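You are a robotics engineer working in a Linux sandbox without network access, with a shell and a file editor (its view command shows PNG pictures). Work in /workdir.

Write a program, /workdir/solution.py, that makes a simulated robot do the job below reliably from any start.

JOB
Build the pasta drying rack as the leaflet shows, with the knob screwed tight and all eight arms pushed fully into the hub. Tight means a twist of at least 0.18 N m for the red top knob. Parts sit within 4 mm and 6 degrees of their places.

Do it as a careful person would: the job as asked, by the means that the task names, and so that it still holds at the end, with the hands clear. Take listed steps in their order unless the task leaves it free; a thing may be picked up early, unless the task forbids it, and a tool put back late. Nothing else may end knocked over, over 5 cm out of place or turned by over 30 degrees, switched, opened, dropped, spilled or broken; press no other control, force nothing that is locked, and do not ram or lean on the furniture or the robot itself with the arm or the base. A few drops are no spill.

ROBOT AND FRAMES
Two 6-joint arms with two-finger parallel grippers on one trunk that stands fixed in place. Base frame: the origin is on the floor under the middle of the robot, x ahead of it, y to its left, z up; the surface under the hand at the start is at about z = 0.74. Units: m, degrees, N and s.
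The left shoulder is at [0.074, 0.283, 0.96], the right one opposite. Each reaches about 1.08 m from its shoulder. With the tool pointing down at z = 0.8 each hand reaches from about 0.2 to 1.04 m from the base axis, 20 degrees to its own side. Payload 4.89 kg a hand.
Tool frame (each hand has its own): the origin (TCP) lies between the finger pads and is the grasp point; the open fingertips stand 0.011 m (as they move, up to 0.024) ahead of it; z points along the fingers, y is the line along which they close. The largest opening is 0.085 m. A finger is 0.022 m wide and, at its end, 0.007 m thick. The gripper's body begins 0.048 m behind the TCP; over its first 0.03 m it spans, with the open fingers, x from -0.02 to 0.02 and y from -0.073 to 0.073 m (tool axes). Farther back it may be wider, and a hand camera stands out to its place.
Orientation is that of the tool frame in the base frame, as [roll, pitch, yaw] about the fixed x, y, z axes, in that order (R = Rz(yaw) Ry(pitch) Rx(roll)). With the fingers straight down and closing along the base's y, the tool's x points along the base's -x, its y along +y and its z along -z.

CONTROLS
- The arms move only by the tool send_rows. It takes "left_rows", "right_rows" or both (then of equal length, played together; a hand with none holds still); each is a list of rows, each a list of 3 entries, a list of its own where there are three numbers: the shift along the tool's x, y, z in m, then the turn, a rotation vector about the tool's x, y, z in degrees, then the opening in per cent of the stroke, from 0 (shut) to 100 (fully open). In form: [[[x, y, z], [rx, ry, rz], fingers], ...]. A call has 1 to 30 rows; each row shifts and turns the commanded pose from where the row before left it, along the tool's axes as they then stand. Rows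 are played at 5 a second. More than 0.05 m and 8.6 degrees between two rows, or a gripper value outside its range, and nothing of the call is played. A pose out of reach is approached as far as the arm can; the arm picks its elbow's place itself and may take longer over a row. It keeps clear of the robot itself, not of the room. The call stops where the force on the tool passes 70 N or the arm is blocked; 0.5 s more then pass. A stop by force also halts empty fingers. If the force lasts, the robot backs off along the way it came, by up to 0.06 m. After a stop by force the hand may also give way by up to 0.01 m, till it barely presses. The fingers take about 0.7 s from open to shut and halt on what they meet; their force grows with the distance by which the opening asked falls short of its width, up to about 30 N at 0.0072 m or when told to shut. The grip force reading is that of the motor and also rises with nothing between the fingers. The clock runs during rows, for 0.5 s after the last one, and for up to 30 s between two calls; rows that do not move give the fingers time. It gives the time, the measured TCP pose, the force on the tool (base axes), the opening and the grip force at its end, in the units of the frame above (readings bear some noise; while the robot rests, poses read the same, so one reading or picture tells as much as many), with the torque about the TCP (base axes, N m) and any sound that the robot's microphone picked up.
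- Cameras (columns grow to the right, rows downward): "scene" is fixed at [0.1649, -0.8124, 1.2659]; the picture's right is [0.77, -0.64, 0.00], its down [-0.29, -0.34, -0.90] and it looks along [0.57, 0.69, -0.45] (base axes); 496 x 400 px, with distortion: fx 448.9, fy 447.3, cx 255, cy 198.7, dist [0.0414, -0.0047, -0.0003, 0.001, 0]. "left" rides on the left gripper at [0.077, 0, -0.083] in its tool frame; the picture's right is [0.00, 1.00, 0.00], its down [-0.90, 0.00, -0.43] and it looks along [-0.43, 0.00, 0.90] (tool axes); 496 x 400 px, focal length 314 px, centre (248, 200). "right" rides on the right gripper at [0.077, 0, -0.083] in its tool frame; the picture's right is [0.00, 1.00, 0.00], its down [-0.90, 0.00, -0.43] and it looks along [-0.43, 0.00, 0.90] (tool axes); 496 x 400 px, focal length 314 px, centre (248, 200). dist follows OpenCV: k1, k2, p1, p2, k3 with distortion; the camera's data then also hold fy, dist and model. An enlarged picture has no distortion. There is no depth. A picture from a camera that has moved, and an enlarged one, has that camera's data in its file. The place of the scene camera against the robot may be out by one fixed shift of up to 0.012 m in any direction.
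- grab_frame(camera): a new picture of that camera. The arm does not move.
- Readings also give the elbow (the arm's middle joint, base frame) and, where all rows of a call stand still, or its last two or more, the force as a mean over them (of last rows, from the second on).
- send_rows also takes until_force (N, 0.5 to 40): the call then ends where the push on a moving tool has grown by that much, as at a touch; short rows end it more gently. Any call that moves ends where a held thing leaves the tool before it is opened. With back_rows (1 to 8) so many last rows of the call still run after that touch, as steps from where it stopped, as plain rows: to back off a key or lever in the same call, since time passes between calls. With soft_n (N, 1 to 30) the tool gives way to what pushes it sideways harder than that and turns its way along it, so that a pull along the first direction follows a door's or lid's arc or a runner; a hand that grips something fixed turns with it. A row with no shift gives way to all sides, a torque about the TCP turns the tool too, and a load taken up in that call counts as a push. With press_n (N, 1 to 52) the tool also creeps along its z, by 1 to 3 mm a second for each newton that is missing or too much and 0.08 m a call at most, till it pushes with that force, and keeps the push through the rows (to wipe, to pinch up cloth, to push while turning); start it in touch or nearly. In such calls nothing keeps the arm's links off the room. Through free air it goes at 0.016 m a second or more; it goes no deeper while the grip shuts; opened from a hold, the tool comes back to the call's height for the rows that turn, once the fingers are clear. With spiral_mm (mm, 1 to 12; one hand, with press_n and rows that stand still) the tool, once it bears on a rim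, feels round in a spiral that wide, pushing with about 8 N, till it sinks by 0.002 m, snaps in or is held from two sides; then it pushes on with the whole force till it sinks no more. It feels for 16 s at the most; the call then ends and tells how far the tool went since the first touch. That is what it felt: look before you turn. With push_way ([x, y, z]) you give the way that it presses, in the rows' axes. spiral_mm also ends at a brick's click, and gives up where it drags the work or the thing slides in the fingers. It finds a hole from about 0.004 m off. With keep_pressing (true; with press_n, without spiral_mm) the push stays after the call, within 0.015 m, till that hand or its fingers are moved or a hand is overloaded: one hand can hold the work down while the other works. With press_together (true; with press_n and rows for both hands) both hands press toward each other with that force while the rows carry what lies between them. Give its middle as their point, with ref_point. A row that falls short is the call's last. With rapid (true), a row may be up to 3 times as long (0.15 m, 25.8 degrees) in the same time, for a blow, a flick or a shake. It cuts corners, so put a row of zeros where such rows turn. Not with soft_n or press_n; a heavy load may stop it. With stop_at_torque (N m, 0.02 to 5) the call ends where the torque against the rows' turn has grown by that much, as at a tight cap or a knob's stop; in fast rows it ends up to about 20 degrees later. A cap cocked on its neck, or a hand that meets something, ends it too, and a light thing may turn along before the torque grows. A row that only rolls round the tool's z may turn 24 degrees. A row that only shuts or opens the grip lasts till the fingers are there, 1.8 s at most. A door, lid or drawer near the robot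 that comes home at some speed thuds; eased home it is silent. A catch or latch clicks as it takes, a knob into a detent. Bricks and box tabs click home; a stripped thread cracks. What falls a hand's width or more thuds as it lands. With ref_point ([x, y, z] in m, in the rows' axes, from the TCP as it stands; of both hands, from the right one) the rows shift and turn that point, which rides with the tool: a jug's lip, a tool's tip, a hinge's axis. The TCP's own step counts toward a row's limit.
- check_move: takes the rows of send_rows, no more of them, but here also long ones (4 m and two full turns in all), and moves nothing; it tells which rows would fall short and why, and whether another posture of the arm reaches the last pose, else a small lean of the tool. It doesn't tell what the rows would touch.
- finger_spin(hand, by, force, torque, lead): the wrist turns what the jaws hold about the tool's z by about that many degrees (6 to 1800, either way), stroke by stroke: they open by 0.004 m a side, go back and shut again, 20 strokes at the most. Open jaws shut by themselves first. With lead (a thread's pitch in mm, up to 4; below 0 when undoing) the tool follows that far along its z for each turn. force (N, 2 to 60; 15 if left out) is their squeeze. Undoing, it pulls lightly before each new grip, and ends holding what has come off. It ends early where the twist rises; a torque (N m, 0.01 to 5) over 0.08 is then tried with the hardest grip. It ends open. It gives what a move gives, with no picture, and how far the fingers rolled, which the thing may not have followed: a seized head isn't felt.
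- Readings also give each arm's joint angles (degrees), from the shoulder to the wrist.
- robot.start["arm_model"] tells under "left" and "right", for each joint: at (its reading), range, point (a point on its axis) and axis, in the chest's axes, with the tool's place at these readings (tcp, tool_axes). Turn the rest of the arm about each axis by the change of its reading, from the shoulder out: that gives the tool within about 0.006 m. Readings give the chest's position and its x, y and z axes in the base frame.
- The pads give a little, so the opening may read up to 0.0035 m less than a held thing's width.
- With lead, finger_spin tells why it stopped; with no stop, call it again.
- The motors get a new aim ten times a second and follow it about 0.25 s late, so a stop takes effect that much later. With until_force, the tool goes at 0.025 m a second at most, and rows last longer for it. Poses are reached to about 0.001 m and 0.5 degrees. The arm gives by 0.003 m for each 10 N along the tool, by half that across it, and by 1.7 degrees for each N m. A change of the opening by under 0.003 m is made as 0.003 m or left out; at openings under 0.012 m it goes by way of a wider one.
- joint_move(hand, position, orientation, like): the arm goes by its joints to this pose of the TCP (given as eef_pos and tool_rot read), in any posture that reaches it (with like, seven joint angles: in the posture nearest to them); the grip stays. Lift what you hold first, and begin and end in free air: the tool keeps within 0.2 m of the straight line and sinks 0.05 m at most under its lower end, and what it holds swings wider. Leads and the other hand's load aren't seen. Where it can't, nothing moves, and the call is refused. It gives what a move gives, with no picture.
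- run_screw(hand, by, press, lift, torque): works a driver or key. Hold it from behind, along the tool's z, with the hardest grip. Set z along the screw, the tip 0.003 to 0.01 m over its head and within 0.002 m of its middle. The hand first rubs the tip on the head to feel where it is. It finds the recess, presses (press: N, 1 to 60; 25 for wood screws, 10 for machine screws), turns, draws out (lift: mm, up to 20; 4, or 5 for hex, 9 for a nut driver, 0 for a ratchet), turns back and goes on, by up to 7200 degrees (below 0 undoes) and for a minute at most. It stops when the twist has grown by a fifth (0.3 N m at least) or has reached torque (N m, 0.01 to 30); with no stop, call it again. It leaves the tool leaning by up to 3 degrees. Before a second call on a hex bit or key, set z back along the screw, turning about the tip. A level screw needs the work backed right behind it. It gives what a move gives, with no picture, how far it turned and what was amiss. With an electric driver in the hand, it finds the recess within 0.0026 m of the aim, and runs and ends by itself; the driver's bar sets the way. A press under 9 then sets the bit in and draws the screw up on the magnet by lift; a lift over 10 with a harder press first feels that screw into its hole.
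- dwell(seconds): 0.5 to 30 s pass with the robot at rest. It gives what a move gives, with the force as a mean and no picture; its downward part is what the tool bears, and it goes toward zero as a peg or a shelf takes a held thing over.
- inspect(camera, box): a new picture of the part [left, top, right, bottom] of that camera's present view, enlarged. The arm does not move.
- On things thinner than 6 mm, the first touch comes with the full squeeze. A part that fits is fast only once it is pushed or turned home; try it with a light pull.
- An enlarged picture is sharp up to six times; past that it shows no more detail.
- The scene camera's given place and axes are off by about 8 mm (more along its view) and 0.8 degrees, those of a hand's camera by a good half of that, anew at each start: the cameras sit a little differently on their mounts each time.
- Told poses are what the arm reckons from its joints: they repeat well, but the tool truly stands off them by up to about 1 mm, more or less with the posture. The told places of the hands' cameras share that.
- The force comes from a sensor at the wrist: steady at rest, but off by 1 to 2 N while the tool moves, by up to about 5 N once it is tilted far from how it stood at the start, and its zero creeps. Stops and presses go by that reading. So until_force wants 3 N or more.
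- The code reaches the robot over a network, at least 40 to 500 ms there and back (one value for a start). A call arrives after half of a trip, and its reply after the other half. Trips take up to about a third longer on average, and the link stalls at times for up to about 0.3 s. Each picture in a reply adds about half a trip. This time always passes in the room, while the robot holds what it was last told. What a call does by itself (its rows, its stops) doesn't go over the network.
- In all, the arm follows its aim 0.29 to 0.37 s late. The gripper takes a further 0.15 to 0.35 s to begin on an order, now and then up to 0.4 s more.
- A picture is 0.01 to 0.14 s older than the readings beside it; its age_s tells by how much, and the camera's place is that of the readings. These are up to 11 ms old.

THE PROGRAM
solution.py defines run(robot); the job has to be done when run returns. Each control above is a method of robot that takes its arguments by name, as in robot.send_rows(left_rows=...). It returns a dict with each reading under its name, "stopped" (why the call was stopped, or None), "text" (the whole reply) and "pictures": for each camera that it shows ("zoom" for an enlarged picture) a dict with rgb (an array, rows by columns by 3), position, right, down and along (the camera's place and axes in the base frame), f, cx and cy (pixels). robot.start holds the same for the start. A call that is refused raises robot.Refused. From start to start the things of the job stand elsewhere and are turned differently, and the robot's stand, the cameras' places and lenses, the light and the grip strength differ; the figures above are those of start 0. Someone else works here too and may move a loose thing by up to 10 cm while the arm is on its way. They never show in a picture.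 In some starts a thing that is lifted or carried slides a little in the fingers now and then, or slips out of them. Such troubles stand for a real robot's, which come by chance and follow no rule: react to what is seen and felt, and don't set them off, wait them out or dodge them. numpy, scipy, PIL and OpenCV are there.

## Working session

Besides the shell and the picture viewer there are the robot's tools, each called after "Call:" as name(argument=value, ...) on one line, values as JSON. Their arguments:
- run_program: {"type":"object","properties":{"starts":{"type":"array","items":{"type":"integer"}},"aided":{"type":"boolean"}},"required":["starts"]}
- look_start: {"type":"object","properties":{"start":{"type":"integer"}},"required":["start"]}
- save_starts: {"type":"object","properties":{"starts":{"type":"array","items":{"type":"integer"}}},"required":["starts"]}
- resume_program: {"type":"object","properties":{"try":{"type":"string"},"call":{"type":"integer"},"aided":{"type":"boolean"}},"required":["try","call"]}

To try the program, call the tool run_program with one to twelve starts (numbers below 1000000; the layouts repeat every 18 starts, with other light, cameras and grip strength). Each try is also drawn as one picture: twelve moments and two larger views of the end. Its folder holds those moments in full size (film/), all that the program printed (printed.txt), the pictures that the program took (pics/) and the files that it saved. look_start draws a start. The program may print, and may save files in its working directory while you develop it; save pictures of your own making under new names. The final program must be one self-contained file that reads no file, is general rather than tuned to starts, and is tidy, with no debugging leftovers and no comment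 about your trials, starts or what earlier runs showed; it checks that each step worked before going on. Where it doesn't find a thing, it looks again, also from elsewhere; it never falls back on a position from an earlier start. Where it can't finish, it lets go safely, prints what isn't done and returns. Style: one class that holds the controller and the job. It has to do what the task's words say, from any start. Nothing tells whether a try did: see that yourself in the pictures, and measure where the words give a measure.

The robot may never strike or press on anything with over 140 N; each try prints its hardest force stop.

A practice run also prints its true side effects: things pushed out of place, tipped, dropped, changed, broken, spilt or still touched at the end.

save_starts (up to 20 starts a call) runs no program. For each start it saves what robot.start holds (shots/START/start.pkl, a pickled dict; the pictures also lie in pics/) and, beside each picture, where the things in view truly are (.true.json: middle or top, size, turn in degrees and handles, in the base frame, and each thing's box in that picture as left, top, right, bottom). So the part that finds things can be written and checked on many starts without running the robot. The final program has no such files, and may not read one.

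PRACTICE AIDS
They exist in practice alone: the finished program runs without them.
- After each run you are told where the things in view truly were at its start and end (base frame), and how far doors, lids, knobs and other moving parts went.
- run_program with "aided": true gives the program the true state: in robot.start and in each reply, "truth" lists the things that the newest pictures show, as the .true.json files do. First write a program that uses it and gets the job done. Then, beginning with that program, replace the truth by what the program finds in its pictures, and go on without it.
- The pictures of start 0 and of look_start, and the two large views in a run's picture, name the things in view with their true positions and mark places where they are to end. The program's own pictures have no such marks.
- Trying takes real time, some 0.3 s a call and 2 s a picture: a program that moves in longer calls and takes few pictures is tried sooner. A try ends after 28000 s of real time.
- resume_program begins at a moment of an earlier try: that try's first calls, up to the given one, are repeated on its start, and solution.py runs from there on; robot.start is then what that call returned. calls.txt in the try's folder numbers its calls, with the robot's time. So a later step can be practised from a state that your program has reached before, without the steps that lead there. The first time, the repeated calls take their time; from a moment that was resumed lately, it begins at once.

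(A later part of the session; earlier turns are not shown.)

```bash
cd /workdir && cat src/f_controller.py
```

```text
# ---------------------------------------------------------------- the controller and the job

TABLE_HEIGHT, SITE_RADIUS = 0.74, 0.128
SIDE = {"left": 1, "right": -1}
PARKED = {"left": tool_down((0.42, 0.36, 1.10)), "right": tool_down((0.42, -0.46, 1.10))}
SURVEY = {"left": (0.38, 0.09), "right": (-0.48, -0.19)}
FACING = 90.0  # the heading of the hub's hole that takes the next arm
HOLD_TILT, ARM_TILT, POST_TILT = -22, -12, 32
KNOB_TWIST, PROOF_TWIST = 0.28, 0.21
GIVE = 0.0006  # m that the two hands give together for each N between them
PATIENCE = 6  # setbacks in a row before giving up

# For each part of the stack: the part that it is lined up with, the height over its place at which it meets
# the rack, the turn after which it looks the same, the tilt of the hand that watches, and the forces with
# which it is eased past an edge.
STACK = {
    "upper foot": Record(onto="lower foot", entry=0.028, symmetry=180, watch=-30, easing=(6, 10, 14)),
    "post": Record(onto="upper foot", entry=0.027, symmetry=90, watch=-30, easing=(6, 10, 14)),
    "hub": Record(onto="post", entry=0.052, symmetry=90, watch=-55, easing=(5, 9)),
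    "collar": Record(onto="hub", entry=0.024, symmetry=15, watch=-55, easing=(4, 6)),
    "knob": Record(onto="hub", entry=0.005, symmetry=15, watch=-55, easing=(4, 6)),
}

Setback = RuntimeError  # raised where a step does not go as planned


class RackBuilder:
    """The right hand stacks the parts while the left one watches; then it holds the hub for the arms."""

    def __init__(self, robot):
        self.robot, self.reply = robot, robot.start
        self.aim = {hand: self.tool(hand) for hand in SIDE}
        self.asked = dict.fromkeys(SIDE, STROKE)
        self.held = dict.fromkeys(SIDE)
        self.bracing = dict.fromkeys(SIDE, False)
        self.lens = robot.start["pictures"]
        self.gain = {hand: colour_gain(self.lens[hand]["rgb"]) for hand in SIDE}
        self.mount = {hand: inverse(self.tool(hand)) @ told_pose(self.lens[hand]) for hand in SIDE}
        self.mount_error = dict.fromkeys(SIDE, pose())
        self.table = Record(height=TABLE_HEIGHT, inside=None)
        self.wall = np.zeros((0, 3))
        self.fixtures, self.loose, self.built = [], [], []
        self.rack, self.pivot, self.holding = None, None, None
        self.tight, self.checked, self.setbacks = False, False, 0

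    # ------------------------------------------------------------ moving

    def tool(self, hand):
        axes = Rotation.from_euler("xyz", self.reply[hand + "_tool_rot"], degrees=True).as_matrix()
        return pose(self.reply[hand + "_eef_pos"], axes)

    def opening(self, hand):
        return self.reply[hand + "_opening"]

    def send(self, hand, poses, **options):
        """Plays the poses as rows; says whether the force or torque asked for has stopped them."""
        for first in range(0, len(poses), 30):
            rows, last = [], self.aim[hand]
            for each in poses[first:first + 30]:
                rows.append([apply(inverse(last), each[:3, 3]).tolist(), rotation_vector(last, each).tolist(),
                             100 * self.asked[hand] / STROKE])
                last = each
            self.reply = self.robot.send_rows(**{hand + "_rows": rows}, **options)
            stopped = self.reply["stopped"]
            self.aim[hand] = self.tool(hand) if "press_n" in options else last
            if stopped:
                self.aim = {each: self.tool(each) for each in SIDE}
            if stopped and (not options or "left the tool" in stopped):
                raise Setback(stopped)
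            if stopped:
                return True
        return False

    def move(self, hand, goal, step=0.045, **options):
        return self.send(hand, straight(self.aim[hand], goal, step), **options)

    def approach(self, hand, goals):
        """Moves through the goals, making up each time for what the arm was off; gives that trim."""
        trim = pose()
        for goal in goals:
            self.move(hand, goal @ trim, step=0.01)
            trim = inverse(self.tool(hand)) @ self.aim[hand]
            self.note("trim", None, (self.tool(hand) - goal)[:3, 3], rotation_vector(goal, self.tool(hand)) / 1000)
        return trim

    def grip(self, hand, opening):
        self.asked[hand] = min(opening, STROKE)
        self.send(hand, [self.aim[hand]])

    def things(self):
        return [*self.fixtures, *self.loose, *self.built]

    def obstacles(self, things, *more):
        return cKDTree(np.vstack([self.wall, *map(skin, things), *more]))

    def arm_and_load(self, hand, tool):
        load = [apply(tool, skin(self.held[hand]))] if self.held[hand] else []
        return np.vstack([arm_points(hand, tool, self.opening(hand)), *load])

    def clearance(self, hand, tool, opening, around, load=None):
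        """The least gap between the arm, with its load, and the obstacles; below zero where it can't be."""
        joints = joints_for(hand, tool, -2)
        heights = hand_heights(tool, opening) - self.table.height
        if joints is None or heights[0] < -0.001:
            return -1.0
        centres, radii = link_balls(hand, joints)
        gaps = [(around.query(centres, distance_upper_bound=0.12)[0] - radii).min(),
                (centres[:, 2] - radii).min() - self.table.height, heights[2:].min()]
        near = around.query_ball_point(apply(tool, (0.01, 0, -0.065)), 0.14)
        if near:
            gaps.append(hand_gaps(tool, opening, around.data[near]).min())
        if load:
            points = apply(tool, skin(load)[::11])
            gaps += [around.query(points, distance_upper_bound=0.06)[0].min() - 0.003,
                     points[:, 2].min() - self.table.height]
        return min(gaps)

    def route(self, hand, goal, around, margin):
        """A free way to the goal: directly, or else higher up and nearer to the robot."""
        start, opening = self.aim[hand], max(self.asked[hand], self.opening(hand))

        def gap(tool):
            return self.clearance(hand, tool, opening, around, self.held[hand])

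        def free(tool, enough, growth):
            return gap(tool) >= min(enough, *(room - 0.002 + growth * length(tool[:3, 3] - end[:3, 3])
                                              for end, room in ends))

        def detour(tool, height, inward):
            back = unit((apply(MIRROR[hand], SHOULDER) - tool[:3, 3]) * (1, 1, 0))
            return shift(max(self.table.height + height - tool[2, 3], 0) * Z + inward * back) @ tool

        ends = [(start, max(gap(start), -0.005)), (goal, gap(goal))]
        if ends[1][1] < margin:
            return None
        for care, (early, late), height in product(((0.02, 0.2), (0.008, 0.03)),
                                                   ((0, 0), (0.12, 0), (0, 0.12), (0.15, 0.15), (0.3, 0.3)),
                                                   (0, 0.14, 0.22, 0.3, 0.38, 0.46, 0.56)):
            up, over = detour(start, height, early), detour(goal, height, late)
            joints = joints_for(hand, up, -2), joints_for(hand, over)
            if joints[0] is None or joints[1] is None:
                continue
            poses = straight(start, up) if not np.allclose(start, up) else []
            poses += by_joints(hand, *joints) + (straight(over, goal) if not np.allclose(over, goal) else [])
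            if all(free(each, *care) for each in poses):
                return poses
        return None

    def reach(self, hand, goals, *reserved, margin=0.003):
        """Goes to the first of the goals that has a free way and gives its number, or None."""
        other = OTHER[hand]
        around = self.obstacles(self.things(), self.arm_and_load(other, self.aim[other]), *reserved)
        for number, goal in enumerate(goals):
            poses = self.route(hand, goal, around, margin)
            if poses:
                self.send(hand, [*poses, goal])
                if length((self.tool(hand) - goal)[:3, 3]) > 0.004:
                    self.aim[hand] = self.tool(hand)
                    self.move(hand, goal)
                return number
        return None

    def travel(self, hand, goals, *reserved):
        number = self.reach(hand, goals, *reserved)
        if number is None:
            raise Setback(f"the {hand} hand has no free way")
        if length((self.tool(hand) - goals[number])[:3, 3]) > 0.008:
            raise Setback(f"the {hand} hand fell short of its goal")
        return number

    def release(self, hand):
        """Lets go of the rack, if the hand is bracing it."""
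        if self.bracing[hand]:
            self.bracing[hand] = False
            self.grip(hand, self.opening(hand) + 0.02)
            self.move(hand, self.aim[hand] @ shift(-0.07 * Z))

    def park(self, hand):
        self.release(hand)
        if not np.allclose(self.aim[hand], PARKED[hand], atol=0.01):
            self.travel(hand, [PARKED[hand]])

    # ------------------------------------------------------------ looking

    def look(self, hand, points=None):
        """A view from the hand's camera, enlarged on the given points."""
        if points is None:
            picture = self.robot.grab_frame(camera=hand)["pictures"][hand]
        else:
            whole = self.lens[hand]
            size = np.array(whole["rgb"].shape[1::-1])
            camera = Record(at=self.aim[hand] @ self.mount[hand] @ self.mount_error[hand], focus=whole["f"],
                            centre=np.array([whole["cx"], whole["cy"]]))
            pixels = np.clip(project(camera, points), 0, size)
            half = size / 2 * np.clip(((np.ptp(pixels, axis=0) + 40) / size).max(), 0.3, 1)
            centre = np.clip((pixels.min(0) + pixels.max(0)) / 2, half, size - half)
            box = np.r_[centre - half, centre + half].round().astype(int).tolist()
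            picture = self.robot.inspect(camera=hand, box=box)["pictures"]["zoom"]
        view = make_view(picture, self.gain[hand], self.mount[hand], self.mount_error[hand], self.opening(hand))
        view.hand, other = hand, OTHER[hand]
        view.cover.append(Record(shape=hand_shape(self.opening(other)), at=self.aim[other]))
        return view

    def watch(self, hand, spot, distance, tilt, yaws, zoom=None, reserved=()):
        """Views of a place from about these headings, as far as the hand can get there."""
        self.asked[hand], views = STROKE, []
        for yaw in yaws:
            goals = [looking_at(spot, distance + farther, yaw + aside, tilt + steeper)
                     for steeper, farther, aside in product((0, -12, 15, 30), (0, 0.06, 0.12), (0, -15, 15, -30))]
            if self.reach(hand, goals, *reserved, margin=0.018) is not None:
                views.append(self.look(hand, zoom))
        return views

    def overview(self, hand):
        """Views of the hand's half of the table from above."""
        self.park(OTHER[hand])
        self.asked[hand], views = STROKE, []
        for y in SURVEY[hand]:
            place = np.array([0.67 - 0.02 * (self.setbacks % 3), y, self.table.height + 0.4])
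            self.travel(hand, [tool_down(place + offset, tilt=15) for offset in (0, 0.04 * Z, -0.06 * Y, 0.06 * Y)])
            views.append(self.look(hand))
        return views

    def calibrate(self, hand, views):
        """Finds how the hand's camera sits on its mount, by looking at the parts from several sides."""
        marks = []
        for view in views:
            wanted = {"post": 1, "lower foot": 1, "upper foot": 1, "hub": 1, "knob": 1, "arm": 8}
            marks += [mark for mark in search([view], self.table, wanted, [*self.fixtures, *marks], least_rise=15)
                      if mark.match > 0.8 and mark.seen > 20]
        if len(marks) < 2:
            raise Setback(f"the {hand} camera sees too few parts")
        for mark in marks:
            mark.at = shift((self.table.height - skin(mark)[:, 2].min()) * Z) @ mark.at
        places = np.array([middle(mark) for mark in marks])
        crowding = np.exp(-(length(places[:, None] - places) / 0.15) ** 2).sum(1)
        target = places[(crowding - 12 * length(places[:, :2] - (0.66, 0.2 * SIDE[hand]))).argmax()]
        for distance, yaw, tilt in ((0.26, 100, 40), (0.32, 0, -15), (0.2, 0, 15), (0.26, -100, 40)):
            if self.reach(hand, [looking_at(target, distance, yaw, tilt - less) for less in (0, 15, 30)]) is not None:
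                views.append(self.look(hand))
        for reaches in ((0.016, 0.012, 0.008, 0.005, 0.003), (0.003, 0.0015, 0.0008, 0.0005)):
            errors = fit([(mark, lying_freedom(mark, 10, least_rise=2)) for mark in marks], views, reaches,
                         adrift=[views], drift=(8, 0.86))
            self.mount_error[hand] = self.mount_error[hand] @ errors[0]
            marks = [mark for mark in marks if mark.match > 0.6]
            if len(marks) < 2:
                raise Setback(f"the {hand} camera's views do not agree")
        return marks

    def map_room(self, views, height):
        """Finds the table, the leaflet on it and the wall along its left edge."""
        self.table = find_table(views, height)
        edge = GRID[self.table.inside > 0][:, 1].max() + 0.012
        self.wall = np.array([(x, edge, z) for x in np.arange(0.1, 1.3, 0.015) for z in np.arange(0.7, 1.5, 0.015)])
        leaflet = find_leaflet(views, self.table)
        self.fixtures = [leaflet] if leaflet else []

    def take_stock(self):
        """Calibrates both cameras, finds all that is on the table and chooses where the rack is to stand."""
        self.mount_error = dict.fromkeys(SIDE, pose())
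        views, heights = [], []
        for hand in SIDE:
            own = self.overview(hand)
            views += own
            self.map_room(views, self.table.height)
            heights += [skin(mark)[:, 2].min() for mark in self.calibrate(hand, own)]
        self.map_room(views, np.percentile(heights, 35))
        self.find_loose(views)
        self.choose_site()

    def missing(self):
        return {kind: count - sum(thing.kind == kind for thing in self.things()) for kind, count in KIT.items()}

    def find_loose(self, views):
        """Finds the tray, the block and the loose parts; looks from more places if any part is missing."""
        for again in (False, True):
            for hand in SIDE if again else ():
                self.park(OTHER[hand])
                for x, y, yaw in ((0.55, 0.4, 0), (0.88, 0.35, 30), (0.85, 0.05, -30), (0.6, 0.08, -60)):
                    spot = np.array([x, y * SIDE[hand] - 0.07, self.table.height])
                    views = views + self.watch(hand, spot, 0.33, 5, [yaw * SIDE[hand]])
            self.loose = []
            leaflet = [thing for thing in self.fixtures if thing.kind == "leaflet"]
            found = search(views, self.table, dict(self.missing(), tray=1, block=1), [*leaflet, *self.built])
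            self.loose = [thing for thing in found if thing.kind in KIT]
            fixtures = {thing.kind: thing for thing in (*self.fixtures, *found) if thing.kind not in KIT}
            self.fixtures = list(fixtures.values())
            self.note("stock", views[0], *found)
            if not any(self.missing().values()):
                break

    def confirm(self, hand, thing, close=False):
        """Measures a thing afresh from where the hand is; says whether it is still there."""
        view, cover = self.look(hand, skin(thing)), without(self.things(), thing)
        if close:
            seen = part(thing.kind, thing.at)
            fit([(seen, lying_freedom(seen, 2, 1))], [view], (0.003, 0.0015, 0.0006), cover)
        else:
            seen = best_reading(thing, [view], cover)
        self.note("confirm", view, seen)
        if seen.match < 0.55 or seen.seen < 20:
            return False
        thing.at = seen.at
        return True

    def note(self, *args):
        pass

    # ------------------------------------------------------------ picking up and putting down

    def free_grips(self, hand, thing, around, tilts=(0,), leans=(0,), suits=None):
        """The grips on a thing that the hand can make without touching anything else, the best first."""
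        free = []
        for grip in grips(thing, self.table.height, tilts, leans):
            if suits and not suits(thing, grip):
                continue
            ends = [joints_for(hand, grip.tool @ shift(-back * Z), 2) for back in (0, LOOK_BACK)]
            if ends[0] is None or ends[1] is None:
                continue
            for spare in (0.024, 0.016, 0.009):
                grip.hand, grip.opening = hand, min(grip.width + spare, STROKE)
                gaps = [self.clearance(hand, grip.tool @ shift(-back * Z), grip.opening, around)
                        for back in (0, 0.03, 0.07, LOOK_BACK)]
                if min(gaps) > (0.003 if spare > 0.01 else 0.001) and gaps[-1] > 0.008:
                    grip.cost += 60 * (0.024 - spare) + 100 * max(0.012 - min(gaps), 0) + abs(ends[0][5]) / 400
                    free.append(grip)
                    break
        return sorted(free, key=lambda grip: grip.cost)

    def take(self, thing, options):
        """Goes to a thing by one of these grips, looks at it from close by and shuts the fingers on it."""
        first = self.setbacks % len(options)
        for grip in options[first:] + options[:first]:
            hand = grip.hand
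            self.asked[hand] = grip.opening
            if self.reach(hand, [grip.tool @ shift(-LOOK_BACK * Z)]) is not None:
                break
        else:
            raise Setback(f"there is no free way to the {thing.kind}")
        stood = thing.at[2, 2]
        if not self.confirm(hand, thing) or abs(thing.at[2, 2] - stood) > 0.5:
            raise Setback(f"the {thing.kind} does not lie as it did")
        tool = min((each.tool for each in grips(thing, self.table.height, [grip.tilt], [grip.lean])), default=grip.tool,
                   key=lambda at: length((at - grip.tool)[:3, 3]) + length(rotation_vector(at, grip.tool)) / 500)
        self.move(hand, tool @ shift(-0.04 * Z))
        self.move(hand, tool, until_force=6)
        if length(self.aim[hand][:3, 3] - tool[:3, 3]) > 0.004 or not self.confirm(hand, thing, close=True):
            self.move(hand, tool @ shift(-LOOK_BACK * Z))
            raise Setback(f"the {thing.kind} is not between the fingers")
        self.grip(hand, 0)
        self.loose, self.built = without(self.loose, thing), without(self.built, thing)
        self.held[hand] = Record(kind=thing.kind, shape=thing.shape, at=inverse(self.aim[hand]) @ thing.at,
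                                 width=grip.width, origin=thing.at)
        return grip

    def pick(self, thing, options):
        grip = self.take(thing, options)
        self.move(grip.hand, shift(0.055 * Z) @ self.aim[grip.hand], step=0.02)
        self.check_hold(grip.hand)
        return grip

    def holds(self, hand):
        return -0.005 < self.opening(hand) - self.held[hand].width < 0.004

    def check_hold(self, hand):
        if not self.holds(hand):
            raise Setback(f"the {self.held[hand].kind} is not in the fingers as it should be")

    def let_go(self, hand, spare=0.014, back=0.07):
        """Opens the fingers and draws them back; gives the thing that they held."""
        held, self.held[hand] = self.held[hand], None
        thing = part(held.kind, self.aim[hand] @ held.at)
        self.grip(hand, max(held.width, self.opening(hand)) + spare)
        self.move(hand, self.aim[hand] @ shift(-back * Z))
        return thing

    def put_down(self, hand, places):
        """Puts the held thing down at the first of these poses that it can get to."""
        tools = [at @ inverse(self.held[hand].at) for at in places]
        tool = tools[self.travel(hand, [shift(0.055 * Z) @ each for each in tools])]
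        self.check_hold(hand)
        self.move(hand, shift(0.025 * Z) @ tool)
        self.move(hand, shift(-0.0005 * Z) @ tool, step=0.003, until_force=4)
        self.loose.append(self.let_go(hand, spare=0.01))
        return self.loose[-1]

    # ------------------------------------------------------------ making room

    def choose_site(self):
        """Chooses a place for the rack that both hands reach and from which little has to be moved."""
        places = GRID[(abs(GRID - (0.69, -0.13)) < (0.1, 0.16)).all(-1)]
        index = cells(places)
        costs = 8 * length(places - (0.69, -0.13)) + 1000 * np.maximum(SITE_RADIUS - self.table.inside[index], 0)
        for thing in self.things():
            room = room_around([thing])[index]
            if thing.kind not in KIT:
                costs += 1000 * np.maximum((0.19 if thing.kind == "leaflet" else SITE_RADIUS + 0.01) - room, 0)
            elif thing.kind != "lower foot":
                costs += room < SITE_RADIUS + 0.005
        self.rack = shift(*places[costs.argmin()], self.table.height)

    def room_for_rack(self, kind):
        """Points on what the rack, and the hand on it, will take up by the time that a part is fetched."""
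        if kind in (*FEET, "post"):
            return np.zeros((0, 3))
        rings = [(radius, 28) for radius in range(10, 115, 10)] + [(30, z) for z in range(28, 305, 8)]
        rings += [(radius, z) for radius in range(35, 160, 10) for z in (234, 250)] if kind == "arm" else []
        points = self.rack[:3, 3] + np.vstack([ring(radius, z, 64) for radius, z in rings])
        if kind == "arm":
            points = np.vstack([points, arm_points("right", self.hub_grip(self.rack, 0), STROKE)])
        return points

    def working_grips(self, thing, around):
        """The grips from which a part can go to its seat."""
        hand = "left" if thing.kind == "arm" else "right"
        tilt = {"arm": ARM_TILT, "post": POST_TILT}.get(thing.kind, 0)
        return self.free_grips(hand, thing, around, [tilt], suits=fit_for_work)

    def any_grips(self, thing, others):
        """The best grip of each sort on a part, with either hand."""
        around, sorts = self.obstacles(others), {}
        for leans in ((0,), (-25, -9, 9, 25)):
            for hand in SIDE:
                for grip in self.free_grips(hand, thing, around, (0, -20, 20, -33, 35, 57), leans):
                    sorts.setdefault((hand, grip.tilt, grip.lean, grip.tool[:3, 0] @ thing.at[:3, 2] > 0), grip)
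            if len(sorts) > 3:
                break
        return sorted(sorts.values(), key=lambda grip: grip.cost)

    def burden(self, thing):
        return [other for other in without(self.loose, thing) if lies_on(other, thing)]

    def better_places(self, thing, grip):
        """A few poses to which this grip can bring a part, and at which it is ready for its turn."""
        others = without(self.things(), thing)
        flat, held = laid_down(thing, grip), inverse(thing.at) @ grip.tool
        if flat[2, 2] < -0.7:
            return []
        now, later = self.obstacles(others), self.obstacles(others, self.room_for_rack(thing.kind))
        room = np.minimum.reduce([room_around(others), self.table.inside - 0.03,
                                  length(GRID - self.rack[:2, 3]) - SITE_RADIUS])
        toppled = thing.kind not in ("arm", "post") and flat[2, 2] < 0.7
        found, failed = [], 0
        for at in free_spots(thing, flat, room, self.rack[:3, 3] + (0.36 if thing.kind == "arm" else -0.28) * Y):
            tools = [shift(0.006 * Z) @ at @ held, at @ held @ shift(-0.07 * Z), shift(0.055 * Z) @ at @ held]
            if all(joints_for(grip.hand, tool, 4) is not None for tool in tools) and all(
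                    self.clearance(grip.hand, tool, grip.width + 0.01, now) > 0.008 for tool in tools):
                if toppled or any(each.cost < 1.6 for each in self.working_grips(part(thing.kind, at), later)):
                    found.append(at)
                else:
                    failed += 1
            if len(found) == 3 or failed > (30 if found else 400):
                break
        return found

    def put_aside(self, thing, tried=()):
        """Moves a part to a better place, or first another one that hinders that; says whether it found a way."""
        hinderers, others = self.burden(thing), without(self.things(), thing)
        options = [] if hinderers else self.any_grips(thing, others)
        for grip in options[self.setbacks:] + options[:self.setbacks]:
            places = self.better_places(thing, grip)
            if places:
                self.release(grip.hand)
                self.park(OTHER[grip.hand])
                before = thing.at
                self.pick(thing, [grip])
                self.put_down(grip.hand, [at @ turn(Z, rotation_vector(before, thing.at)[2]) for at in places])
                return True
        if not hinderers and not options:
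            own = cKDTree(skin(thing))
            nearest = sorted(without(self.loose, thing), key=lambda other: own.query(skin(other))[0].min())
            hinderers = next((nearest[:count] for count in (1, 2, 3)
                              if self.any_grips(thing, without(others, *nearest[:count]))), [])
        return any(self.put_aside(other, (*tried, thing)) for other in without(hinderers, *tried))

    def clear_site(self):
        """Moves away what lies where the rack turns, and what could not be taken later on."""
        def on_site(thing):
            return thing.kind != "lower foot" and length(skin(thing)[:, :2] - self.rack[:2, 3]).min() < SITE_RADIUS

        def awkward(thing):
            around = self.obstacles(self.fixtures, self.room_for_rack(thing.kind))
            return on_site(thing) or not self.working_grips(thing, around)

        for _ in range(len(self.loose)):
            if not any(map(self.put_aside, filter(awkward, self.loose))):
                break
        if any(map(on_site, self.loose)):
            raise Setback("the rack's place can't be cleared")

    def choose(self, kind):
        """A loose part of this kind and the grips for it; what hinders is moved first."""
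        for _ in range(5):
            things = sorted((thing for thing in self.loose if thing.kind == kind),
                            key=lambda thing: length(middle(thing) - self.rack[:3, 3]))
            for thing in things:
                around = self.obstacles(without(self.things(), thing), self.room_for_rack(kind))
                options = [] if self.burden(thing) else self.working_grips(thing, around)
                if options:
                    return thing, options
            if not any(map(self.put_aside, things)):
                break
        raise Setback(f"no {kind} can be taken" if things else f"no {kind} is to be seen")
```

```bash
cd /workdir && cat src/g_job.py
```

```text
    # ------------------------------------------------------------ keeping track of the rack

    def fitted(self, kind):
        return [thing for thing in self.built if thing.kind == kind]

    def add(self, kind, seat, hole=None):
        """Enters a part as being on the rack; it counts as home once it has been seen there."""
        thing = part(kind, self.rack @ seat)
        thing.seat, thing.offset, thing.hole, thing.home = seat, pose(), hole, False
        self.built.append(thing)
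        return thing

    def place_rack(self, at):
        self.rack = shift(at[:3, 3]) @ turn(Z, heading(at[:3, 0]))
        for thing in self.built:
            thing.at = self.rack @ thing.seat @ thing.offset

    def measure(self, base, views, other=None, slack=None, hand="right"):
        """Measures the rack by one of its parts, and another part in the same views; says whether they were seen."""
        pivot = shift(middle(base))
        movable = [(base, freedom(pivot, (3, 3, 1), (0.05, 0.05, 2)))] + ([(other, slack)] if other else [])
        locate(movable, views, without(self.things(), base, other), [view for view in views if view.hand != hand])
        for view in views:
            self.note("measure", view, *[thing for thing, _ in movable])
        found, seen = other.at if other else None, all(thing.match > 0.45 and thing.seen > 20 for thing, _ in movable)
        self.place_rack(base.at @ inverse(base.seat @ base.offset) if seen else self.rack)
        if other:
            other.at = found
        return seen

    def judge(self, thing):
        """Takes over the measured pose of a part on the rack, and tells from it whether the part is home."""
        thing.offset = inverse(self.rack @ thing.seat) @ thing.at
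        along = apply(thing.offset, thing.shape.middle)[2] - thing.shape.middle[2]
        thing.home = along < 0.0025 and angle(thing.offset[:3, 2], Z) < 4
        self.note("judge", None, thing, along)
        if thing.home:
            thing.at, thing.offset = self.rack @ thing.seat, pose()

    def play(self, thing):
        """The freedom of a part that is on the rack, but may not be home."""
        return freedom(thing.at, (1.5, 1.5, 4), (1.5, 1.5, 0.01 if thing.kind in ("arm", "collar", "knob") else 1.5))

    def find_rack(self, views):
        """Finds the rack afresh: where it stood, or else wherever a foot is to be seen."""
        body = joined([(thing.kind, thing.seat) for thing in self.built if thing.home])
        readings = []
        for at in chain([self.rack], foot_places(views, self.table)):
            readings.append(Record(kind="rack", shape=body, at=at))
            locate([(readings[-1], freedom(at, (6, 6, 1), (0.05, 0.05, 4)))], views, self.fixtures)
            if readings[0].match > 0.6:
                break
        best = max(readings, key=lambda each: each.match)
        self.note("rack", views[-1], best)
        if best.match < 0.4:
            raise Setback("the rack is not to be seen")
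        self.place_rack(best.at)

    def find_on_rack(self, views):
        """Looks whether the parts that are not known to be home are on the rack."""
        self.built = [thing for thing in self.built if thing.home]
        kind = next((kind for kind in SEATS if not self.fitted(kind)), "arm")
        places = [(arm_seat(hole), hole) for hole in self.free_holes()] if kind == "arm" else [(self.seat(kind), None)]
        for seat, hole in places:
            thing = self.add(kind, seat, hole)
            locate_along(thing, self.play(thing), views, [*self.fixtures, *without(self.built, thing)],
                         STACK[kind].entry if kind in STACK else HOLE_DEPTH)
            self.note("on_rack", views[-1], thing)
            if thing.match > (0.55 if kind == "arm" else 0.45) and thing.seen > 30:
                self.judge(thing)
            else:
                self.built = without(self.built, thing)

    def look_again(self):
        """Finds the rack and all the loose parts afresh."""
        if len(self.built) < 2:
            self.built = []
        views = [view for hand in ("right", "left") for view in self.overview(hand)]
        if self.built:
            self.find_rack(views)
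            top = max(skin(thing)[:, 2].max() for thing in self.built)
            close = self.watch("left", np.r_[self.rack[:2, 3], top - 0.03], 0.3, -25, (-100, -10))
            views += close
            self.find_rack(views)
            self.find_on_rack(views)
        self.find_loose(views)

    # ------------------------------------------------------------ the feet, the post and what goes on it

    def seat(self, kind):
        """Where a part is to be put; the knob first rests on the start of its thread."""
        return shift(THREAD_LENGTH * Z) @ SEATS[kind] if kind == "knob" and not self.tight else SEATS[kind]

    def lay_foot(self):
        thing, options = self.choose("lower foot")
        self.park("left")
        self.pick(thing, options)
        yaw = heading(thing.at[:3, 0])
        site = shift(self.rack[:3, 3])
        foot = self.put_down("right", [site @ turn(Z, yaw + more) for more in (0, 40, -40, 90, -90)])
        self.move("right", shift(0.04 * Z) @ self.aim["right"])
        foot.at = site @ turn(Z, heading(foot.at[:3, 0]))
        if not self.confirm("right", foot) or length(foot.at[:3, 3] - site[:3, 3]) > 0.015:
            raise Setback("the lower foot does not lie in its place")
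        self.loose = without(self.loose, foot)
        self.place_rack(foot.at)
        self.add("lower foot", pose()).home = True

    def in_hand(self, hand, tool, sinking=3):
        """The held part in the base frame, and the freedom that it has between the pads."""
        held = self.held[hand]
        long = held.kind in ("arm", "post") and abs(held.at[2, 2]) < 0.9
        x = unit(held.at[:3, 2] * (1, 0, 1)) if long else X
        pivot = tool @ pose((0, 0, 0.018), np.c_[x, Y, np.cross(x, Y)])
        roll = 10 if long and held.kind == "post" else 0.01 if long else 1
        return part(held.kind, tool @ held.at), freedom(pivot, (5, 1, sinking), (roll, 4, 1))

    def line_up(self, step, seat):
        """Measures the held part against the rack from the side and from above, until it is over its seat."""
        hand, held = "right", self.held["right"]
        for _ in range(3):
            spot = apply(self.rack @ seat, (0.5 * step.entry + 0.01) * Z)
            zoom = spot + cuboid((-55,) * 3, (55,) * 3)
            seated = self.rack @ seat @ inverse(held.at)
            swept = [self.arm_and_load(hand, seated), arm_points(hand, seated @ shift(-0.08 * Z), STROKE)]
            views = self.watch("left", spot, 0.21, step.watch, (-10, -100), zoom, swept)
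            views.append(self.look(hand, zoom))
            self.check_hold(hand)
            thing, slack = self.in_hand(hand, views[-1].tool)
            if not self.measure(self.fitted(step.onto)[0], views, thing, slack):
                raise Setback(f"the {held.kind} or the {step.onto} is not where it should be")
            held.at = inverse(views[-1].tool) @ thing.at
            goal = shift((step.entry + 0.018) * Z) @ self.rack @ seat @ inverse(held.at)
            if length((goal - self.aim[hand])[:2, 3]) < 0.005 and length(rotation_vector(goal, self.aim[hand])) < 6:
                return zoom
            self.move(hand, goal, step=0.01)
        raise Setback(f"the {held.kind} does not stay still in the fingers")

    def lower_onto(self, step, seat):
        """Lowers the held part to its seat, easing it past edges that catch; says whether it got there."""
        hand = "right"
        goal = self.rack @ seat @ inverse(self.held[hand].at)
        trim = self.approach(hand, [shift((step.entry + gap) * Z) @ goal for gap in (0.011, 0.007, 0.003)])
        self.move(hand, shift(-0.004 * Z) @ goal @ trim, step=0.002, until_force=5)
        for force in (*step.easing, None):
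            self.check_hold(hand)
            self.note("lowered", None, self.tool(hand)[2, 3] - goal[2, 3])
            if self.tool(hand)[2, 3] - goal[2, 3] < 0.0022:
                return True
            if force:
                start = self.aim[hand]
                wiggle = [about(self.rack[:3, 3], turn(Z, 2.5 * np.sin(phase)))
                          @ shift(0.001 * np.sin(2 * phase), 0.001 * np.sin(3 * phase), 0) @ start
                          for phase in np.linspace(0, 2 * np.pi, 21)[1:]]
                self.send(hand, wiggle, press_n=force, push_way=(-start[2, :3]).tolist())
        return False

    def stack(self, kind):
        """Sets a part onto the rack, or again if it is there but not home."""
        hand, step = "right", STACK[kind]
        if self.fitted(kind):
            thing = self.fitted(kind)[0]
            options = self.free_grips(hand, thing, self.obstacles(without(self.things(), thing)))
            if not options:
                raise Setback(f"the {kind} is not home and can't be taken again")
        else:
            thing, options = self.choose(kind)
        self.park("left")
        self.pick(thing, options)

        def over(seat):
            return shift((step.entry + 0.018) * Z) @ self.rack @ seat @ inverse(self.held[hand].at)

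        seats = [self.seat(kind) @ turn(Z, roll) for roll in range(0, 360, step.symmetry)]
        seats = [seat for seat in seats if joints_for(hand, shift(-(step.entry + 0.02) * Z) @ over(seat), 6) is not None]
        seats.sort(key=lambda seat: angle((over(seat) @ MOUNT)[:3, 2] * (1, 1, 0), turn(Z, 75)[:3, 0]))
        seat = seats[self.travel(hand, [over(seat) for seat in seats])]
        for _ in range(4):
            zoom = self.line_up(step, seat)
            if self.lower_onto(step, seat):
                break
            self.move(hand, over(seat), step=0.01)
        else:
            raise Setback(f"the {kind} does not go home")
        self.let_go(hand, spare=0.02, back=0.08)
        thing = self.add(kind, seat)
        views = [self.look("left", zoom), self.look(hand, zoom)]
        if not self.measure(self.fitted(step.onto)[0], views, thing, self.play(thing)):
            raise Setback(f"the {kind} is not to be seen on the rack")
        self.judge(thing)
        if not thing.home:
            raise Setback(f"the {kind} is not home")

    def brace_foot(self, reserved):
        """The left hand takes hold of the end of a foot."""
        around = self.obstacles(self.things(), self.arm_and_load("right", self.aim["right"]), reserved)
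        options = [grip for kind in FEET for foot in self.fitted(kind) for grip in self.free_grips(
            "left", foot, around, (-20, 20, 35), suits=lambda foot, grip: length(grip.point - middle(foot)) > 0.07)]
        options.sort(key=lambda grip: grip.cost)
        self.asked["left"] = 0.06
        grip = options[self.travel("left", [grip.tool @ shift(-0.07 * Z) for grip in options], reserved)]
        self.bracing["left"] = True
        self.move("left", grip.tool @ shift(-0.03 * Z))
        stopped = self.move("left", grip.tool, until_force=6)
        if not stopped:
            self.grip("left", 0)
        if stopped or abs(self.opening("left") - grip.width) > 0.004:
            raise Setback("the foot is not between the fingers")

    def tighten(self):
        """Screws the knob down while the left hand holds the rack, and tries its twist."""
        hand, knob = "right", self.fitted("knob")[0]
        knob.home = False
        tool = tool_down(apply(knob.at, 0.029 * Z), 60)
        self.asked[hand] = 0.05
        self.travel(hand, [shift(0.05 * Z) @ tool])
        if not self.measure(self.fitted("hub")[0], [self.look(hand, skin(self.fitted("hub")[0]))]):
            raise Setback("the hub is not where it should be")
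        tool = tool_down(apply(knob.at, 0.029 * Z), 60)
        self.brace_foot(apply(tool, np.vstack([ring(radius, -z, 48) for radius in (75, 105) for z in (50, 80, 120)])))
        self.bracing[hand] = True
        self.move(hand, tool, until_force=6)
        for _ in range(5):
            self.reply = self.robot.finger_spin(hand=hand, by=1800, force=15, torque=KNOB_TWIST, lead=THREAD_PITCH_MM)
            self.aim[hand] = self.tool(hand)
            if self.reply["stopped"]:
                break
        self.grip(hand, 0)
        start = self.aim[hand]
        firm = self.send(hand, [start @ turn(Z, 0.5 * row) for row in range(1, 31)], stop_at_torque=PROOF_TWIST)
        self.release(hand)
        self.release("left")
        knob.seat, knob.offset = SEATS["knob"], pose()
        self.place_rack(self.rack)
        views = self.watch("left", middle(knob), 0.21, -60, [-100], middle(knob) + cuboid((-45,) * 3, (45,) * 3))
        if views and self.measure(self.fitted("hub")[0], views, knob, self.play(knob), hand="left"):
            self.tight = firm and apply(inverse(self.rack @ knob.seat), middle(knob))[2] - knob.shape.middle[2] < 0.002
            self.note("knob", None, firm, apply(inverse(self.rack @ knob.seat), middle(knob)) - knob.shape.middle)
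        self.place_rack(self.rack)
        if not self.tight:
            raise Setback("the knob is not tight")
        knob.home = True

    # ------------------------------------------------------------ the arms

    def free_holes(self):
        return [hole for hole in range(8) if all(thing.hole != hole for thing in self.built)]

    def turn_to_go(self, hole):
        """How far the rack has to be turned, clockwise, for a hole to face the left hand."""
        return (heading((self.rack @ arm_seat(hole))[:3, 2]) - FACING + 10) % 360 - 10

    def hub_grip(self, rack, turned):
        """The right hand's pose on the top of two flats of the hub, so far short of the end of a turn."""
        top = apply(rack @ SEATS["hub"], (HUB_HEIGHT - 0.0065) * Z)
        return tool_down(top, FACING + turned, HOLD_TILT) @ shift(-fingertip(2 * HUB_RADIUS) * Z)

    def turn_rack(self, degrees):
        """Takes the hub afresh, turns the rack clockwise, which can't undo the knob, and keeps hold."""
        hand = "right"
        if self.opening(hand) < 2 * HUB_RADIUS + 0.008:
            self.grip(hand, 0.08)
            self.send(hand, [shift(0.008 * Z) @ self.hub_grip(self.pivot, back) for back in np.linspace(0, degrees, 7)])
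        self.bracing[hand] = True
        if self.move(hand, self.hub_grip(self.pivot, degrees), until_force=6):
            raise Setback("the fingers do not go over the hub")
        self.grip(hand, 0)
        if abs(self.opening(hand) - 2 * HUB_RADIUS) > 0.004:
            raise Setback("the hub is not between the fingers")
        self.send(hand, [self.hub_grip(self.pivot, back) for back in np.linspace(degrees, 0, 9)[1:]])
        self.place_rack(self.rack @ turn(Z, -degrees))

    def present(self, hole):
        """Turns the rack until a hole faces the left hand; the right hand then holds the hub."""
        if not self.bracing["right"]:
            self.park("left")
            hub = self.fitted("hub")[0]
            self.asked["right"] = 0.08
            self.travel("right", [shift(0.07 * Z) @ self.hub_grip(self.rack, (self.turn_to_go(hole) + 10) % 45 - 10)])
            if not self.measure(hub, [self.look("right", skin(hub))]):
                raise Setback("the hub is not where it should be")
            self.pivot, first = self.rack, (self.turn_to_go(hole) + 10) % 45 - 10
            self.move("right", shift(0.025 * Z) @ self.hub_grip(self.pivot, first))
            self.turn_rack(first)
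        for _ in range(round(self.turn_to_go(hole) / 45)):
            self.turn_rack(45)

    def view_hub(self, hole, arm=None):
        """Measures the held hub with the left camera, and judges an arm that is in it."""
        hub, seat = self.fitted("hub")[0], self.rack @ arm_seat(hole)
        self.asked["left"] = STROKE
        self.travel("left", [tool_down(apply(seat, out * Z) + 0.095 * Z, FACING - 180, ARM_TILT)
                             for out in (0.09, 0.11)])
        view = self.look("left", np.vstack([skin(thing) for thing in (hub, arm) if thing]))
        if not self.measure(hub, [view], hand="left"):
            raise Setback("the hub is not where it should be")
        self.holding = self.tool("right")
        if arm:
            locate_along(arm, self.play(arm), [view], without(self.things(), arm), HOLE_DEPTH)
            self.note("arm", view, arm)
            if arm.match < 0.55:
                raise Setback("the arm is not to be seen in the hub")
            self.judge(arm)

    def arm_pose(self, hole, out):
        """The left hand's pose for the held arm to be so far out of its seat."""
        axis = self.held["left"].at[:3, 2]
        down = unit(Z - axis[2] * axis)
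        held = pose(self.held["left"].at[:3, 3], np.c_[down, np.cross(axis, down), axis])
        return self.rack @ arm_seat(hole) @ shift(out * Z) @ inverse(held)

    def seat_now(self, hole):
        """Where an arm's seat is, now that the hand on the hub has given way."""
        return shift((self.tool("right") - self.holding)[:3, 3]) @ self.rack @ arm_seat(hole)

    def tip_out(self, hole):
        """How far the held arm is out of its seat."""
        return (inverse(self.seat_now(hole)) @ self.tool("left") @ self.held["left"].at)[2, 3]

    def pushing(self, hole):
        """The force with which the left hand pushes toward a hole."""
        return self.reply["left_wrist_force"] @ self.seat_now(hole)[:3, 2]

    def see_held_arm(self):
        """Measures how the arm lies in the left hand's fingers."""
        view = self.look("left")
        self.check_hold("left")
        thing, slack = self.in_hand("left", view.tool, sinking=0.15)
        locate_along(thing, slack, [view], self.things(), 0.025)
        self.note("held", view, thing)
        if thing.match < 0.55:
            raise Setback("the arm does not lie well in the fingers")
        self.held["left"].at = inverse(view.tool) @ thing.at

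    def feel_tip(self, hole):
        """Rests the held arm's tip on the hub just under a hole, where one picture tells how far apart they are."""
        hand, held, under = "left", self.held["left"], shift(-0.005 * Z)
        self.move(hand, under @ self.arm_pose(hole, HOLE_DEPTH + 0.008), step=0.012)
        idle = self.pushing(hole)
        for gap in np.arange(-0.003, -0.014, -0.002):
            self.move(hand, under @ self.arm_pose(hole, HOLE_DEPTH + gap), step=0.003)
            if self.pushing(hole) > idle + 3:
                break
        else:
            raise Setback("the arm does not meet the hub")
        slid, seat = HOLE_DEPTH - self.tip_out(hole), self.seat_now(hole)
        view = self.look(hand, apply(seat, cuboid((-12, -12, 4), (16, 12, 28))))
        arm, mouth = part("arm", view.tool @ held.at @ shift(slid * Z)), Record(kind="hole", shape=MOUTH, at=seat)
        locate([(arm, freedom(arm.at, (3, 3, 0.01), (1, 0.3, 0.01))), (mouth, freedom(seat, (1.5, 1.5, 0.01), 0.01))],
               [view])
        self.note("tip", view, arm, mouth, slid, (arm.at - view.tool @ held.at)[:3, 3], (mouth.at - seat)[:3, 3])
        self.move(hand, under @ self.arm_pose(hole, HOLE_DEPTH + 0.008), step=0.006)
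        if arm.match > 0.25:
            held.at = inverse(view.tool) @ shift((seat - mouth.at)[:3, 3] * (mouth.match > 0.35)) @ arm.at

    def push_arm(self, hole):
        """Pushes the held arm into a hole, against the give of both hands; says whether it went in."""
        hand = "left"
        self.see_held_arm()
        around = self.obstacles(self.built, self.arm_and_load("right", self.aim["right"]))
        if self.clearance(hand, self.arm_pose(hole, 0), self.opening(hand), around) < 0.005:
            raise Setback("the arm has slid too far in the fingers")
        self.feel_tip(hole)
        trim = self.approach(hand, [self.arm_pose(hole, HOLE_DEPTH + gap) for gap in (0.006, 0.003)])
        self.move(hand, self.arm_pose(hole, HOLE_DEPTH - 10 * GIVE) @ trim, step=0.002)
        self.note("entered", None, self.tip_out(hole), self.reply["left_wrist_force"])
        if self.tip_out(hole) > HOLE_DEPTH - 0.0013:
            return False
        self.move(hand, self.arm_pose(hole, -20 * GIVE) @ trim, step=0.002)
        self.note("pushed", None, self.tip_out(hole), self.reply["left_wrist_force"])
        self.move(hand, self.arm_pose(hole, (self.pushing(hole) - 22) * GIVE) @ trim, step=0.004)
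        self.see_held_arm()
        self.note("out", None, self.tip_out(hole), self.reply["left_wrist_force"])
        return self.tip_out(hole) < HOLE_DEPTH - 0.005

    def insert_arm(self, hole):
        """Brings the held arm to a hole and leaves it there; after a miss it is drawn straight back."""
        hand = "left"
        self.travel(hand, [self.arm_pose(hole, HOLE_DEPTH + 0.035)])
        for _ in range(3):
            clear = self.aim[hand]
            try:
                if self.push_arm(hole):
                    self.let_go(hand, back=0.04)
                    return self.add("arm", arm_seat(hole), hole)
            finally:
                if self.held[hand]:
                    self.move(hand, clear, step=0.006)
        raise Setback("the arm does not go into the hub")

    def press_home(self, arm, force):
        """Presses on the ball of an arm with the sides of the fingers."""
        hand, outward, out = "left", arm.at[:3, 2], arm.offset[2, 3]
        tool = tool_down(apply(arm.at, ARM_LENGTH * Z) + 0.011 * outward + 0.014 * Z, FACING - 180)
        self.asked[hand] = 0.004
        self.travel(hand, [shift(0.02 * outward) @ tool])
        self.move(hand, shift(-(out + force * GIVE) * outward) @ tool, step=0.002)
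        self.note("pressed", None, out, self.reply["left_wrist_force"])
        self.move(hand, shift(-out * outward) @ tool, step=0.004)
        self.asked[hand] = 0.03
        self.move(hand, shift(0.02 * outward) @ tool, step=0.01)

    def fit_arm(self):
        """Pushes the next arm into the hub, or one again that is not home."""
        arm = next((arm for arm in self.fitted("arm") if not arm.home), None)
        hole = arm.hole if arm else min(self.free_holes(), key=self.turn_to_go)
        thing, options = (None, None) if arm else self.choose("arm")
        self.present(hole)
        if not arm:
            self.view_hub(hole)
            self.pick(thing, options)
            arm = self.insert_arm(hole)
        for force in (26, 36, 48, None):
            arm.at, arm.offset = self.rack @ arm.seat, pose()
            self.view_hub(hole, arm)
            if arm.home:
                return
            if force:
                self.press_home(arm, force)
        raise Setback("the arm is not fully in the hub")

    def look_over(self):
        """Looks at the finished rack from above, with both hands off it."""
        self.park("right")
        views = self.watch("left", middle(self.fitted("hub")[0]), 0.33, 10, (-10, -100))
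        if not views:
            raise Setback("there is no free view of the rack")
        self.find_rack(views)
        for arm in self.fitted("arm"):
            arm.home = False
        self.find_on_rack(views)
        self.checked = sum(arm.home for arm in self.fitted("arm")) == KIT["arm"]
        if not self.checked:
            raise Setback("not all the arms are home")

    # ------------------------------------------------------------ the whole job

    def to_do(self):
        """The steps that are left, in the order of the leaflet, as (words, method, arguments)."""
        home = [thing.kind for thing in self.built if thing.home]
        steps = [] if "lower foot" in home else [("lay down the lower foot", self.lay_foot, ())]
        steps += [(f"fit the {kind}", self.stack, (kind,)) for kind in STACK if kind not in home]
        steps += [] if self.tight else [("tighten the knob", self.tighten, ())]
        steps += [(f"push in arm {number + 1}", self.fit_arm, ()) for number in range(home.count("arm"), KIT["arm"])]
        return steps + ([] if self.checked else [("look the rack over", self.look_over, ())])

    def free_hands(self):
        """Puts back what the hands hold and lets go of the rack."""
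        for hand in SIDE:
            if self.held[hand]:
                self.grip(hand, 0)
                if self.opening(hand) > 0.004:
                    self.put_down(hand, [self.held[hand].origin])
                else:
                    self.held[hand] = None
                    self.move(hand, self.aim[hand] @ shift(-0.03 * Z))
        for hand in SIDE:
            self.release(hand)

    def build(self):
        troubled, fewest = False, len(self.to_do())
        while self.to_do() and self.setbacks < PATIENCE:
            try:
                if troubled:
                    self.free_hands()
                if self.rack is None:
                    self.take_stock()
                elif troubled:
                    self.look_again()
                troubled = False
                for _, step, arguments in self.to_do()[:1]:
                    self.clear_site()
                    step(*arguments)
                    if len(self.to_do()) < fewest:
                        fewest, self.setbacks = len(self.to_do()), 0
                    self.note("done", None, _)
            except (Setback, ValueError, self.robot.Refused) as trouble:
                print(f"Setback: {trouble}.")
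                troubled, self.setbacks = True, self.setbacks + 1

    def finish(self):
        """Takes the hands clear and says what is not done."""
        for action in (self.free_hands, lambda: self.park("left"), lambda: self.park("right")):
            try:
                action()
            except (Setback, self.robot.Refused) as trouble:
                print(f"Setback: {trouble}.")
        undone = [words for words, _, _ in self.to_do()]
        print("Not done: " + ", ".join(undone) + "." if undone else "The rack is built.")


def run(robot):
    builder = RackBuilder(robot)
    try:
        builder.build()
    finally:
        builder.finish()
```

```bash
cd /workdir && cat dev/harness.py dev/full.py dev/mk.sh dev/res.sh dev/x12.py dev/sum.py; ls runs
```

```text
import time, traceback
LOG=[None]
def log(*a):
    if LOG[0] is None: LOG[0]=open('log.txt','a')
    print(*a,file=LOG[0],flush=True)
class Tap:
    """Counts and logs calls (development only)."""
    def __init__(s,robot,n=0): s._r=robot; s.start=robot.start; s.Refused=robot.Refused; s.n=n; s.truth=robot.start.get('truth'); s.t=robot.start.get('time_s',0)
    def __getattr__(s,name):
        f=getattr(s._r,name)
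        def call(**k):
            r=f(**k); s.n+=1; s.t=r.get('time_s',s.t)
            if r.get('truth'): s.truth=r['truth']
            if name not in('grab_frame','inspect'):
                h='left' if 'left_rows' in k or k.get('hand')=='left' else 'right'
                extra={a:b for a,b in k.items() if not a.endswith('_rows') and a!='push_way'}
                log(f"    [{s.n}] t={s.t} {h[0].upper()}{len(k.get(h+'_rows',[]))}",(np.array(r[h+'_eef_pos'])*1000).round().astype(int),'F',np.round(r[h+'_wrist_force']).astype(int),f"o={r[h+'_opening']*1000:.1f}",extra or '',brief(r))
            return r
        return call
def brief(r):
    t=[l for l in r['text'].split('\n') if l.strip() and not l.startswith(('left_','right_','chest','time_s','left joints','right joints'))]
    return ' | '.join(t)[:300]
def off_truth(thing,truth):
    c=[(length(middle(thing)-q['centre']),q) for q in truth or [] if NAMES.get(q['name'],'').split()[-1:]==thing.kind.split()[-1:]]
    if not c: return ''
    q=min(c,key=lambda a:a[0])[1]; m=apply(thing.at,0.1126*Z) if thing.kind=='post' else middle(thing)
    return ' err'+str(((m-q['centre'])*1000).round(1))
class Dev(RackBuilder):
    shots=0; saving=True; stop_after=None; steps_done=0
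    def note(s,name,view,*things):
        s.shots+=1
        parts=[t for t in things if hasattr(t,'kind')]
        log(f'  [{s.robot.n}] {name}',getattr(view,'hand',''),' '.join((f"{t.kind}:{getattr(t,'match',0):.2f}/{getattr(t,'seen',0)}"+(off_truth(t,s.robot.truth) if name!='stock' else '')) if hasattr(t,'kind') else str(np.round(np.array(t)*(1000 if np.abs(t).max()<0.2 else 1),1)) if isinstance(t,(float,np.ndarray,list)) else str(t) for t in things))
        if view is not None and s.saving:
            save(f'v{s.robot.n:03d}_{s.shots%10}{name}.jpg',overlay(view,parts,2,cover=[t for t in s.things() if not any(length(middle(t)-middle(u))<0.01 for u in parts)]))
        if name=='done':
            s.steps_done+=1; s.checkpoint(str(s.robot.n))
            if s.stop_after and s.stop_after in things[0]: raise KeyboardInterrupt
    def take_stock(s):
        super().take_stock(); s.checkpoint('stock'); log('  site',s.rack[:3,3].round(3),'table',s.table.height,s.missing())
        if s.stop_after=='stock': raise KeyboardInterrupt
    def put_aside(s,thing,tried=()):
        log('  aside',thing.kind,middle(thing).round(3)); return super().put_aside(thing,tried)
    cap=10**9
    def free_hands(s):
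        log('  FREE HANDS')
        if s.robot.n>s.cap: raise KeyboardInterrupt
        super().free_hands()
    def checkpoint(s,name):
        d={k:v for k,v in s.__dict__.items() if k not in('robot',)}
        pickle.dump((s.robot.n,d),open(f'ck_{name}.pkl','wb')); log('CHECKPOINT',name,'call',s.robot.n,'t',s.reply['time_s'])
    @classmethod
    def restore(cls,robot,path):
        n,d=pickle.load(open(path,'rb')); s=cls.__new__(cls); s.holding=None; s.checked=False; s.__dict__.update(d); s.robot=Tap(robot,n); s.stop_after=None
        if 'mount' not in d: s.mount={h:inverse(s.tool(h))@told_pose(s.robot.grab_frame(camera=h)['pictures'][h]) if robot.start else MOUNT for h in SIDE}
        return s
    def look(s,h,points=None):
        v=super().look(h,points); d=inverse(s.tool(h))@v.tool
        log('    look',h,fmt(d)); return v
    def go(s,stop_after=None):
        s.stop_after=stop_after
        try: s.build()
        except KeyboardInterrupt: print('stopped after',stop_after,'t',s.robot.t); return
        except Exception: print('\n'.join(l[:150] for l in traceback.format_exc().split('\n') if '^^' not in l)[-700:]); log(traceback.format_exc()); return
        s.finish(); print('t',s.robot.t,'calls',s.robot.n)
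_print=print
def print(*a,**k):
    _print(*a,**k)
    if 'file' not in k: log('PRINT',*a)
def dv(t): return (np.sqrt(np.diag(t.doubt))*[1e3,1e3,1e3,57,57,57]).round(2)
def run(robot):
    Dev(Tap(robot)).go()
#!/bin/bash
# usage: dev/mk.sh [experiment.py]
cd /workdir
if [ -n "$1" ]; then cat src/*.py > solution.py; echo >> solution.py; cat dev/tools.py dev/harness.py "$@" >> solution.py; else cat src/*.py > solution.py; fi
python3 -m py_compile solution.py && wc -l solution.py
#!/bin/bash
# usage: dev/res.sh RUN CK [stop_after]
cd /workdir
printf "def run(robot):\n    Dev.restore(robot,'/workdir/runs/$1/ck_$2.pkl').go(${3:+'$3'})\n" > dev/_res.py
dev/mk.sh dev/_res.py; tail -1 solution.py
class X12(Dev):
    ims=[]
    def push_arm(s,hole):
        s.hole=hole; return super().push_arm(hole)
    def approach(s,h,goals):
        trim=super().approach(h,goals); seat=s.rack@arm_seat(s.hole); before=s.tool(h)
        v=s.look(h,apply(seat,HOLE_DEPTH*Z)+cuboid((-12,)*3,(12,)*3)); est=part('arm',s.tool(h)@s.held[h].at)
        log('  settle',fmt(inverse(before)@s.tool(h)))
        im=overlay(v,[est],1); given=(s.tool('right')-s.holding)[:3,3]
        for u in project(v,given+apply(seat,ring(5.9,16,24))): cv2.circle(im,(int(u[0]),int(u[1])),1,(255,255,0),-1)
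        c=project(v,apply(seat,HOLE_DEPTH*Z)).astype(int)
        im=np.clip(cv2.getRectSubPix(im,(130,130),(float(c[0]),float(c[1])))*1.4,0,255).astype(np.uint8); s.ims.append(cv2.resize(im,None,fx=2,fy=2)); save('x12.png',grid(s.ims,4))
        return trim
def run(robot):
    b=X12.restore(robot,'/workdir/runs/024_start40/ck_258.pkl'); b.cap=330; b.go('arm 4')
import sys,glob,re,numpy as np
for d in sorted(glob.glob(f'/workdir/runs/{sys.argv[1]}_*'),key=lambda d:int(d.split('start')[1])):
    L=open(d+'/log.txt').read().split('\n')
    f=lambda key:[l for l in L if re.match(r'  \[\d+\] '+key,l)]
    F=lambda l:float(l.split('[')[-1].strip('] ').split()[1])
    print(d.split('_')[1],'plateau',[round(F(l)) for l in f('plateau')],'end',[round(F(l)) for l in f('pushed')],'lo',[round(float(l.split()[2])) for l in f('pushed')],'out',[round(float(l.split()[2])) for l in f('out')])
    print('    judge',' '.join(l.split()[-1] for l in f('judge')),'| lowered',' '.join(l.split()[-1] for l in f('lowered')),'| pressed',len(f('pressed')),'| aside',len([l for l in L if l.startswith('  aside')]))
002_start0
003_start0
004_start0
005_start0
006_start0
006_start1
006_start2
006_start3
006_start4
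006_start5
006_start6
006_start7
006_start8
007_start10
007_start11
007_start12
007_start13
007_start14
007_start15
007_start16
007_start17
007_start9
008_start0
009_start0
009_start17
009_start19
009_start21
009_start22
009_start23
009_start25
009_start27
009_start29
009_start31
010_start0
011_start0
012_start0
013_start0
014_start0
015_start0
016_start0
017_start0
018_start0
019_start0
020_start0
021_start0
022_start0
022_start38
023_start38
024_start40
024_start41
024_start42
024_start43
024_start44
024_start45
025_start40
026_start40
027_start40
028_start40
029_start40
```

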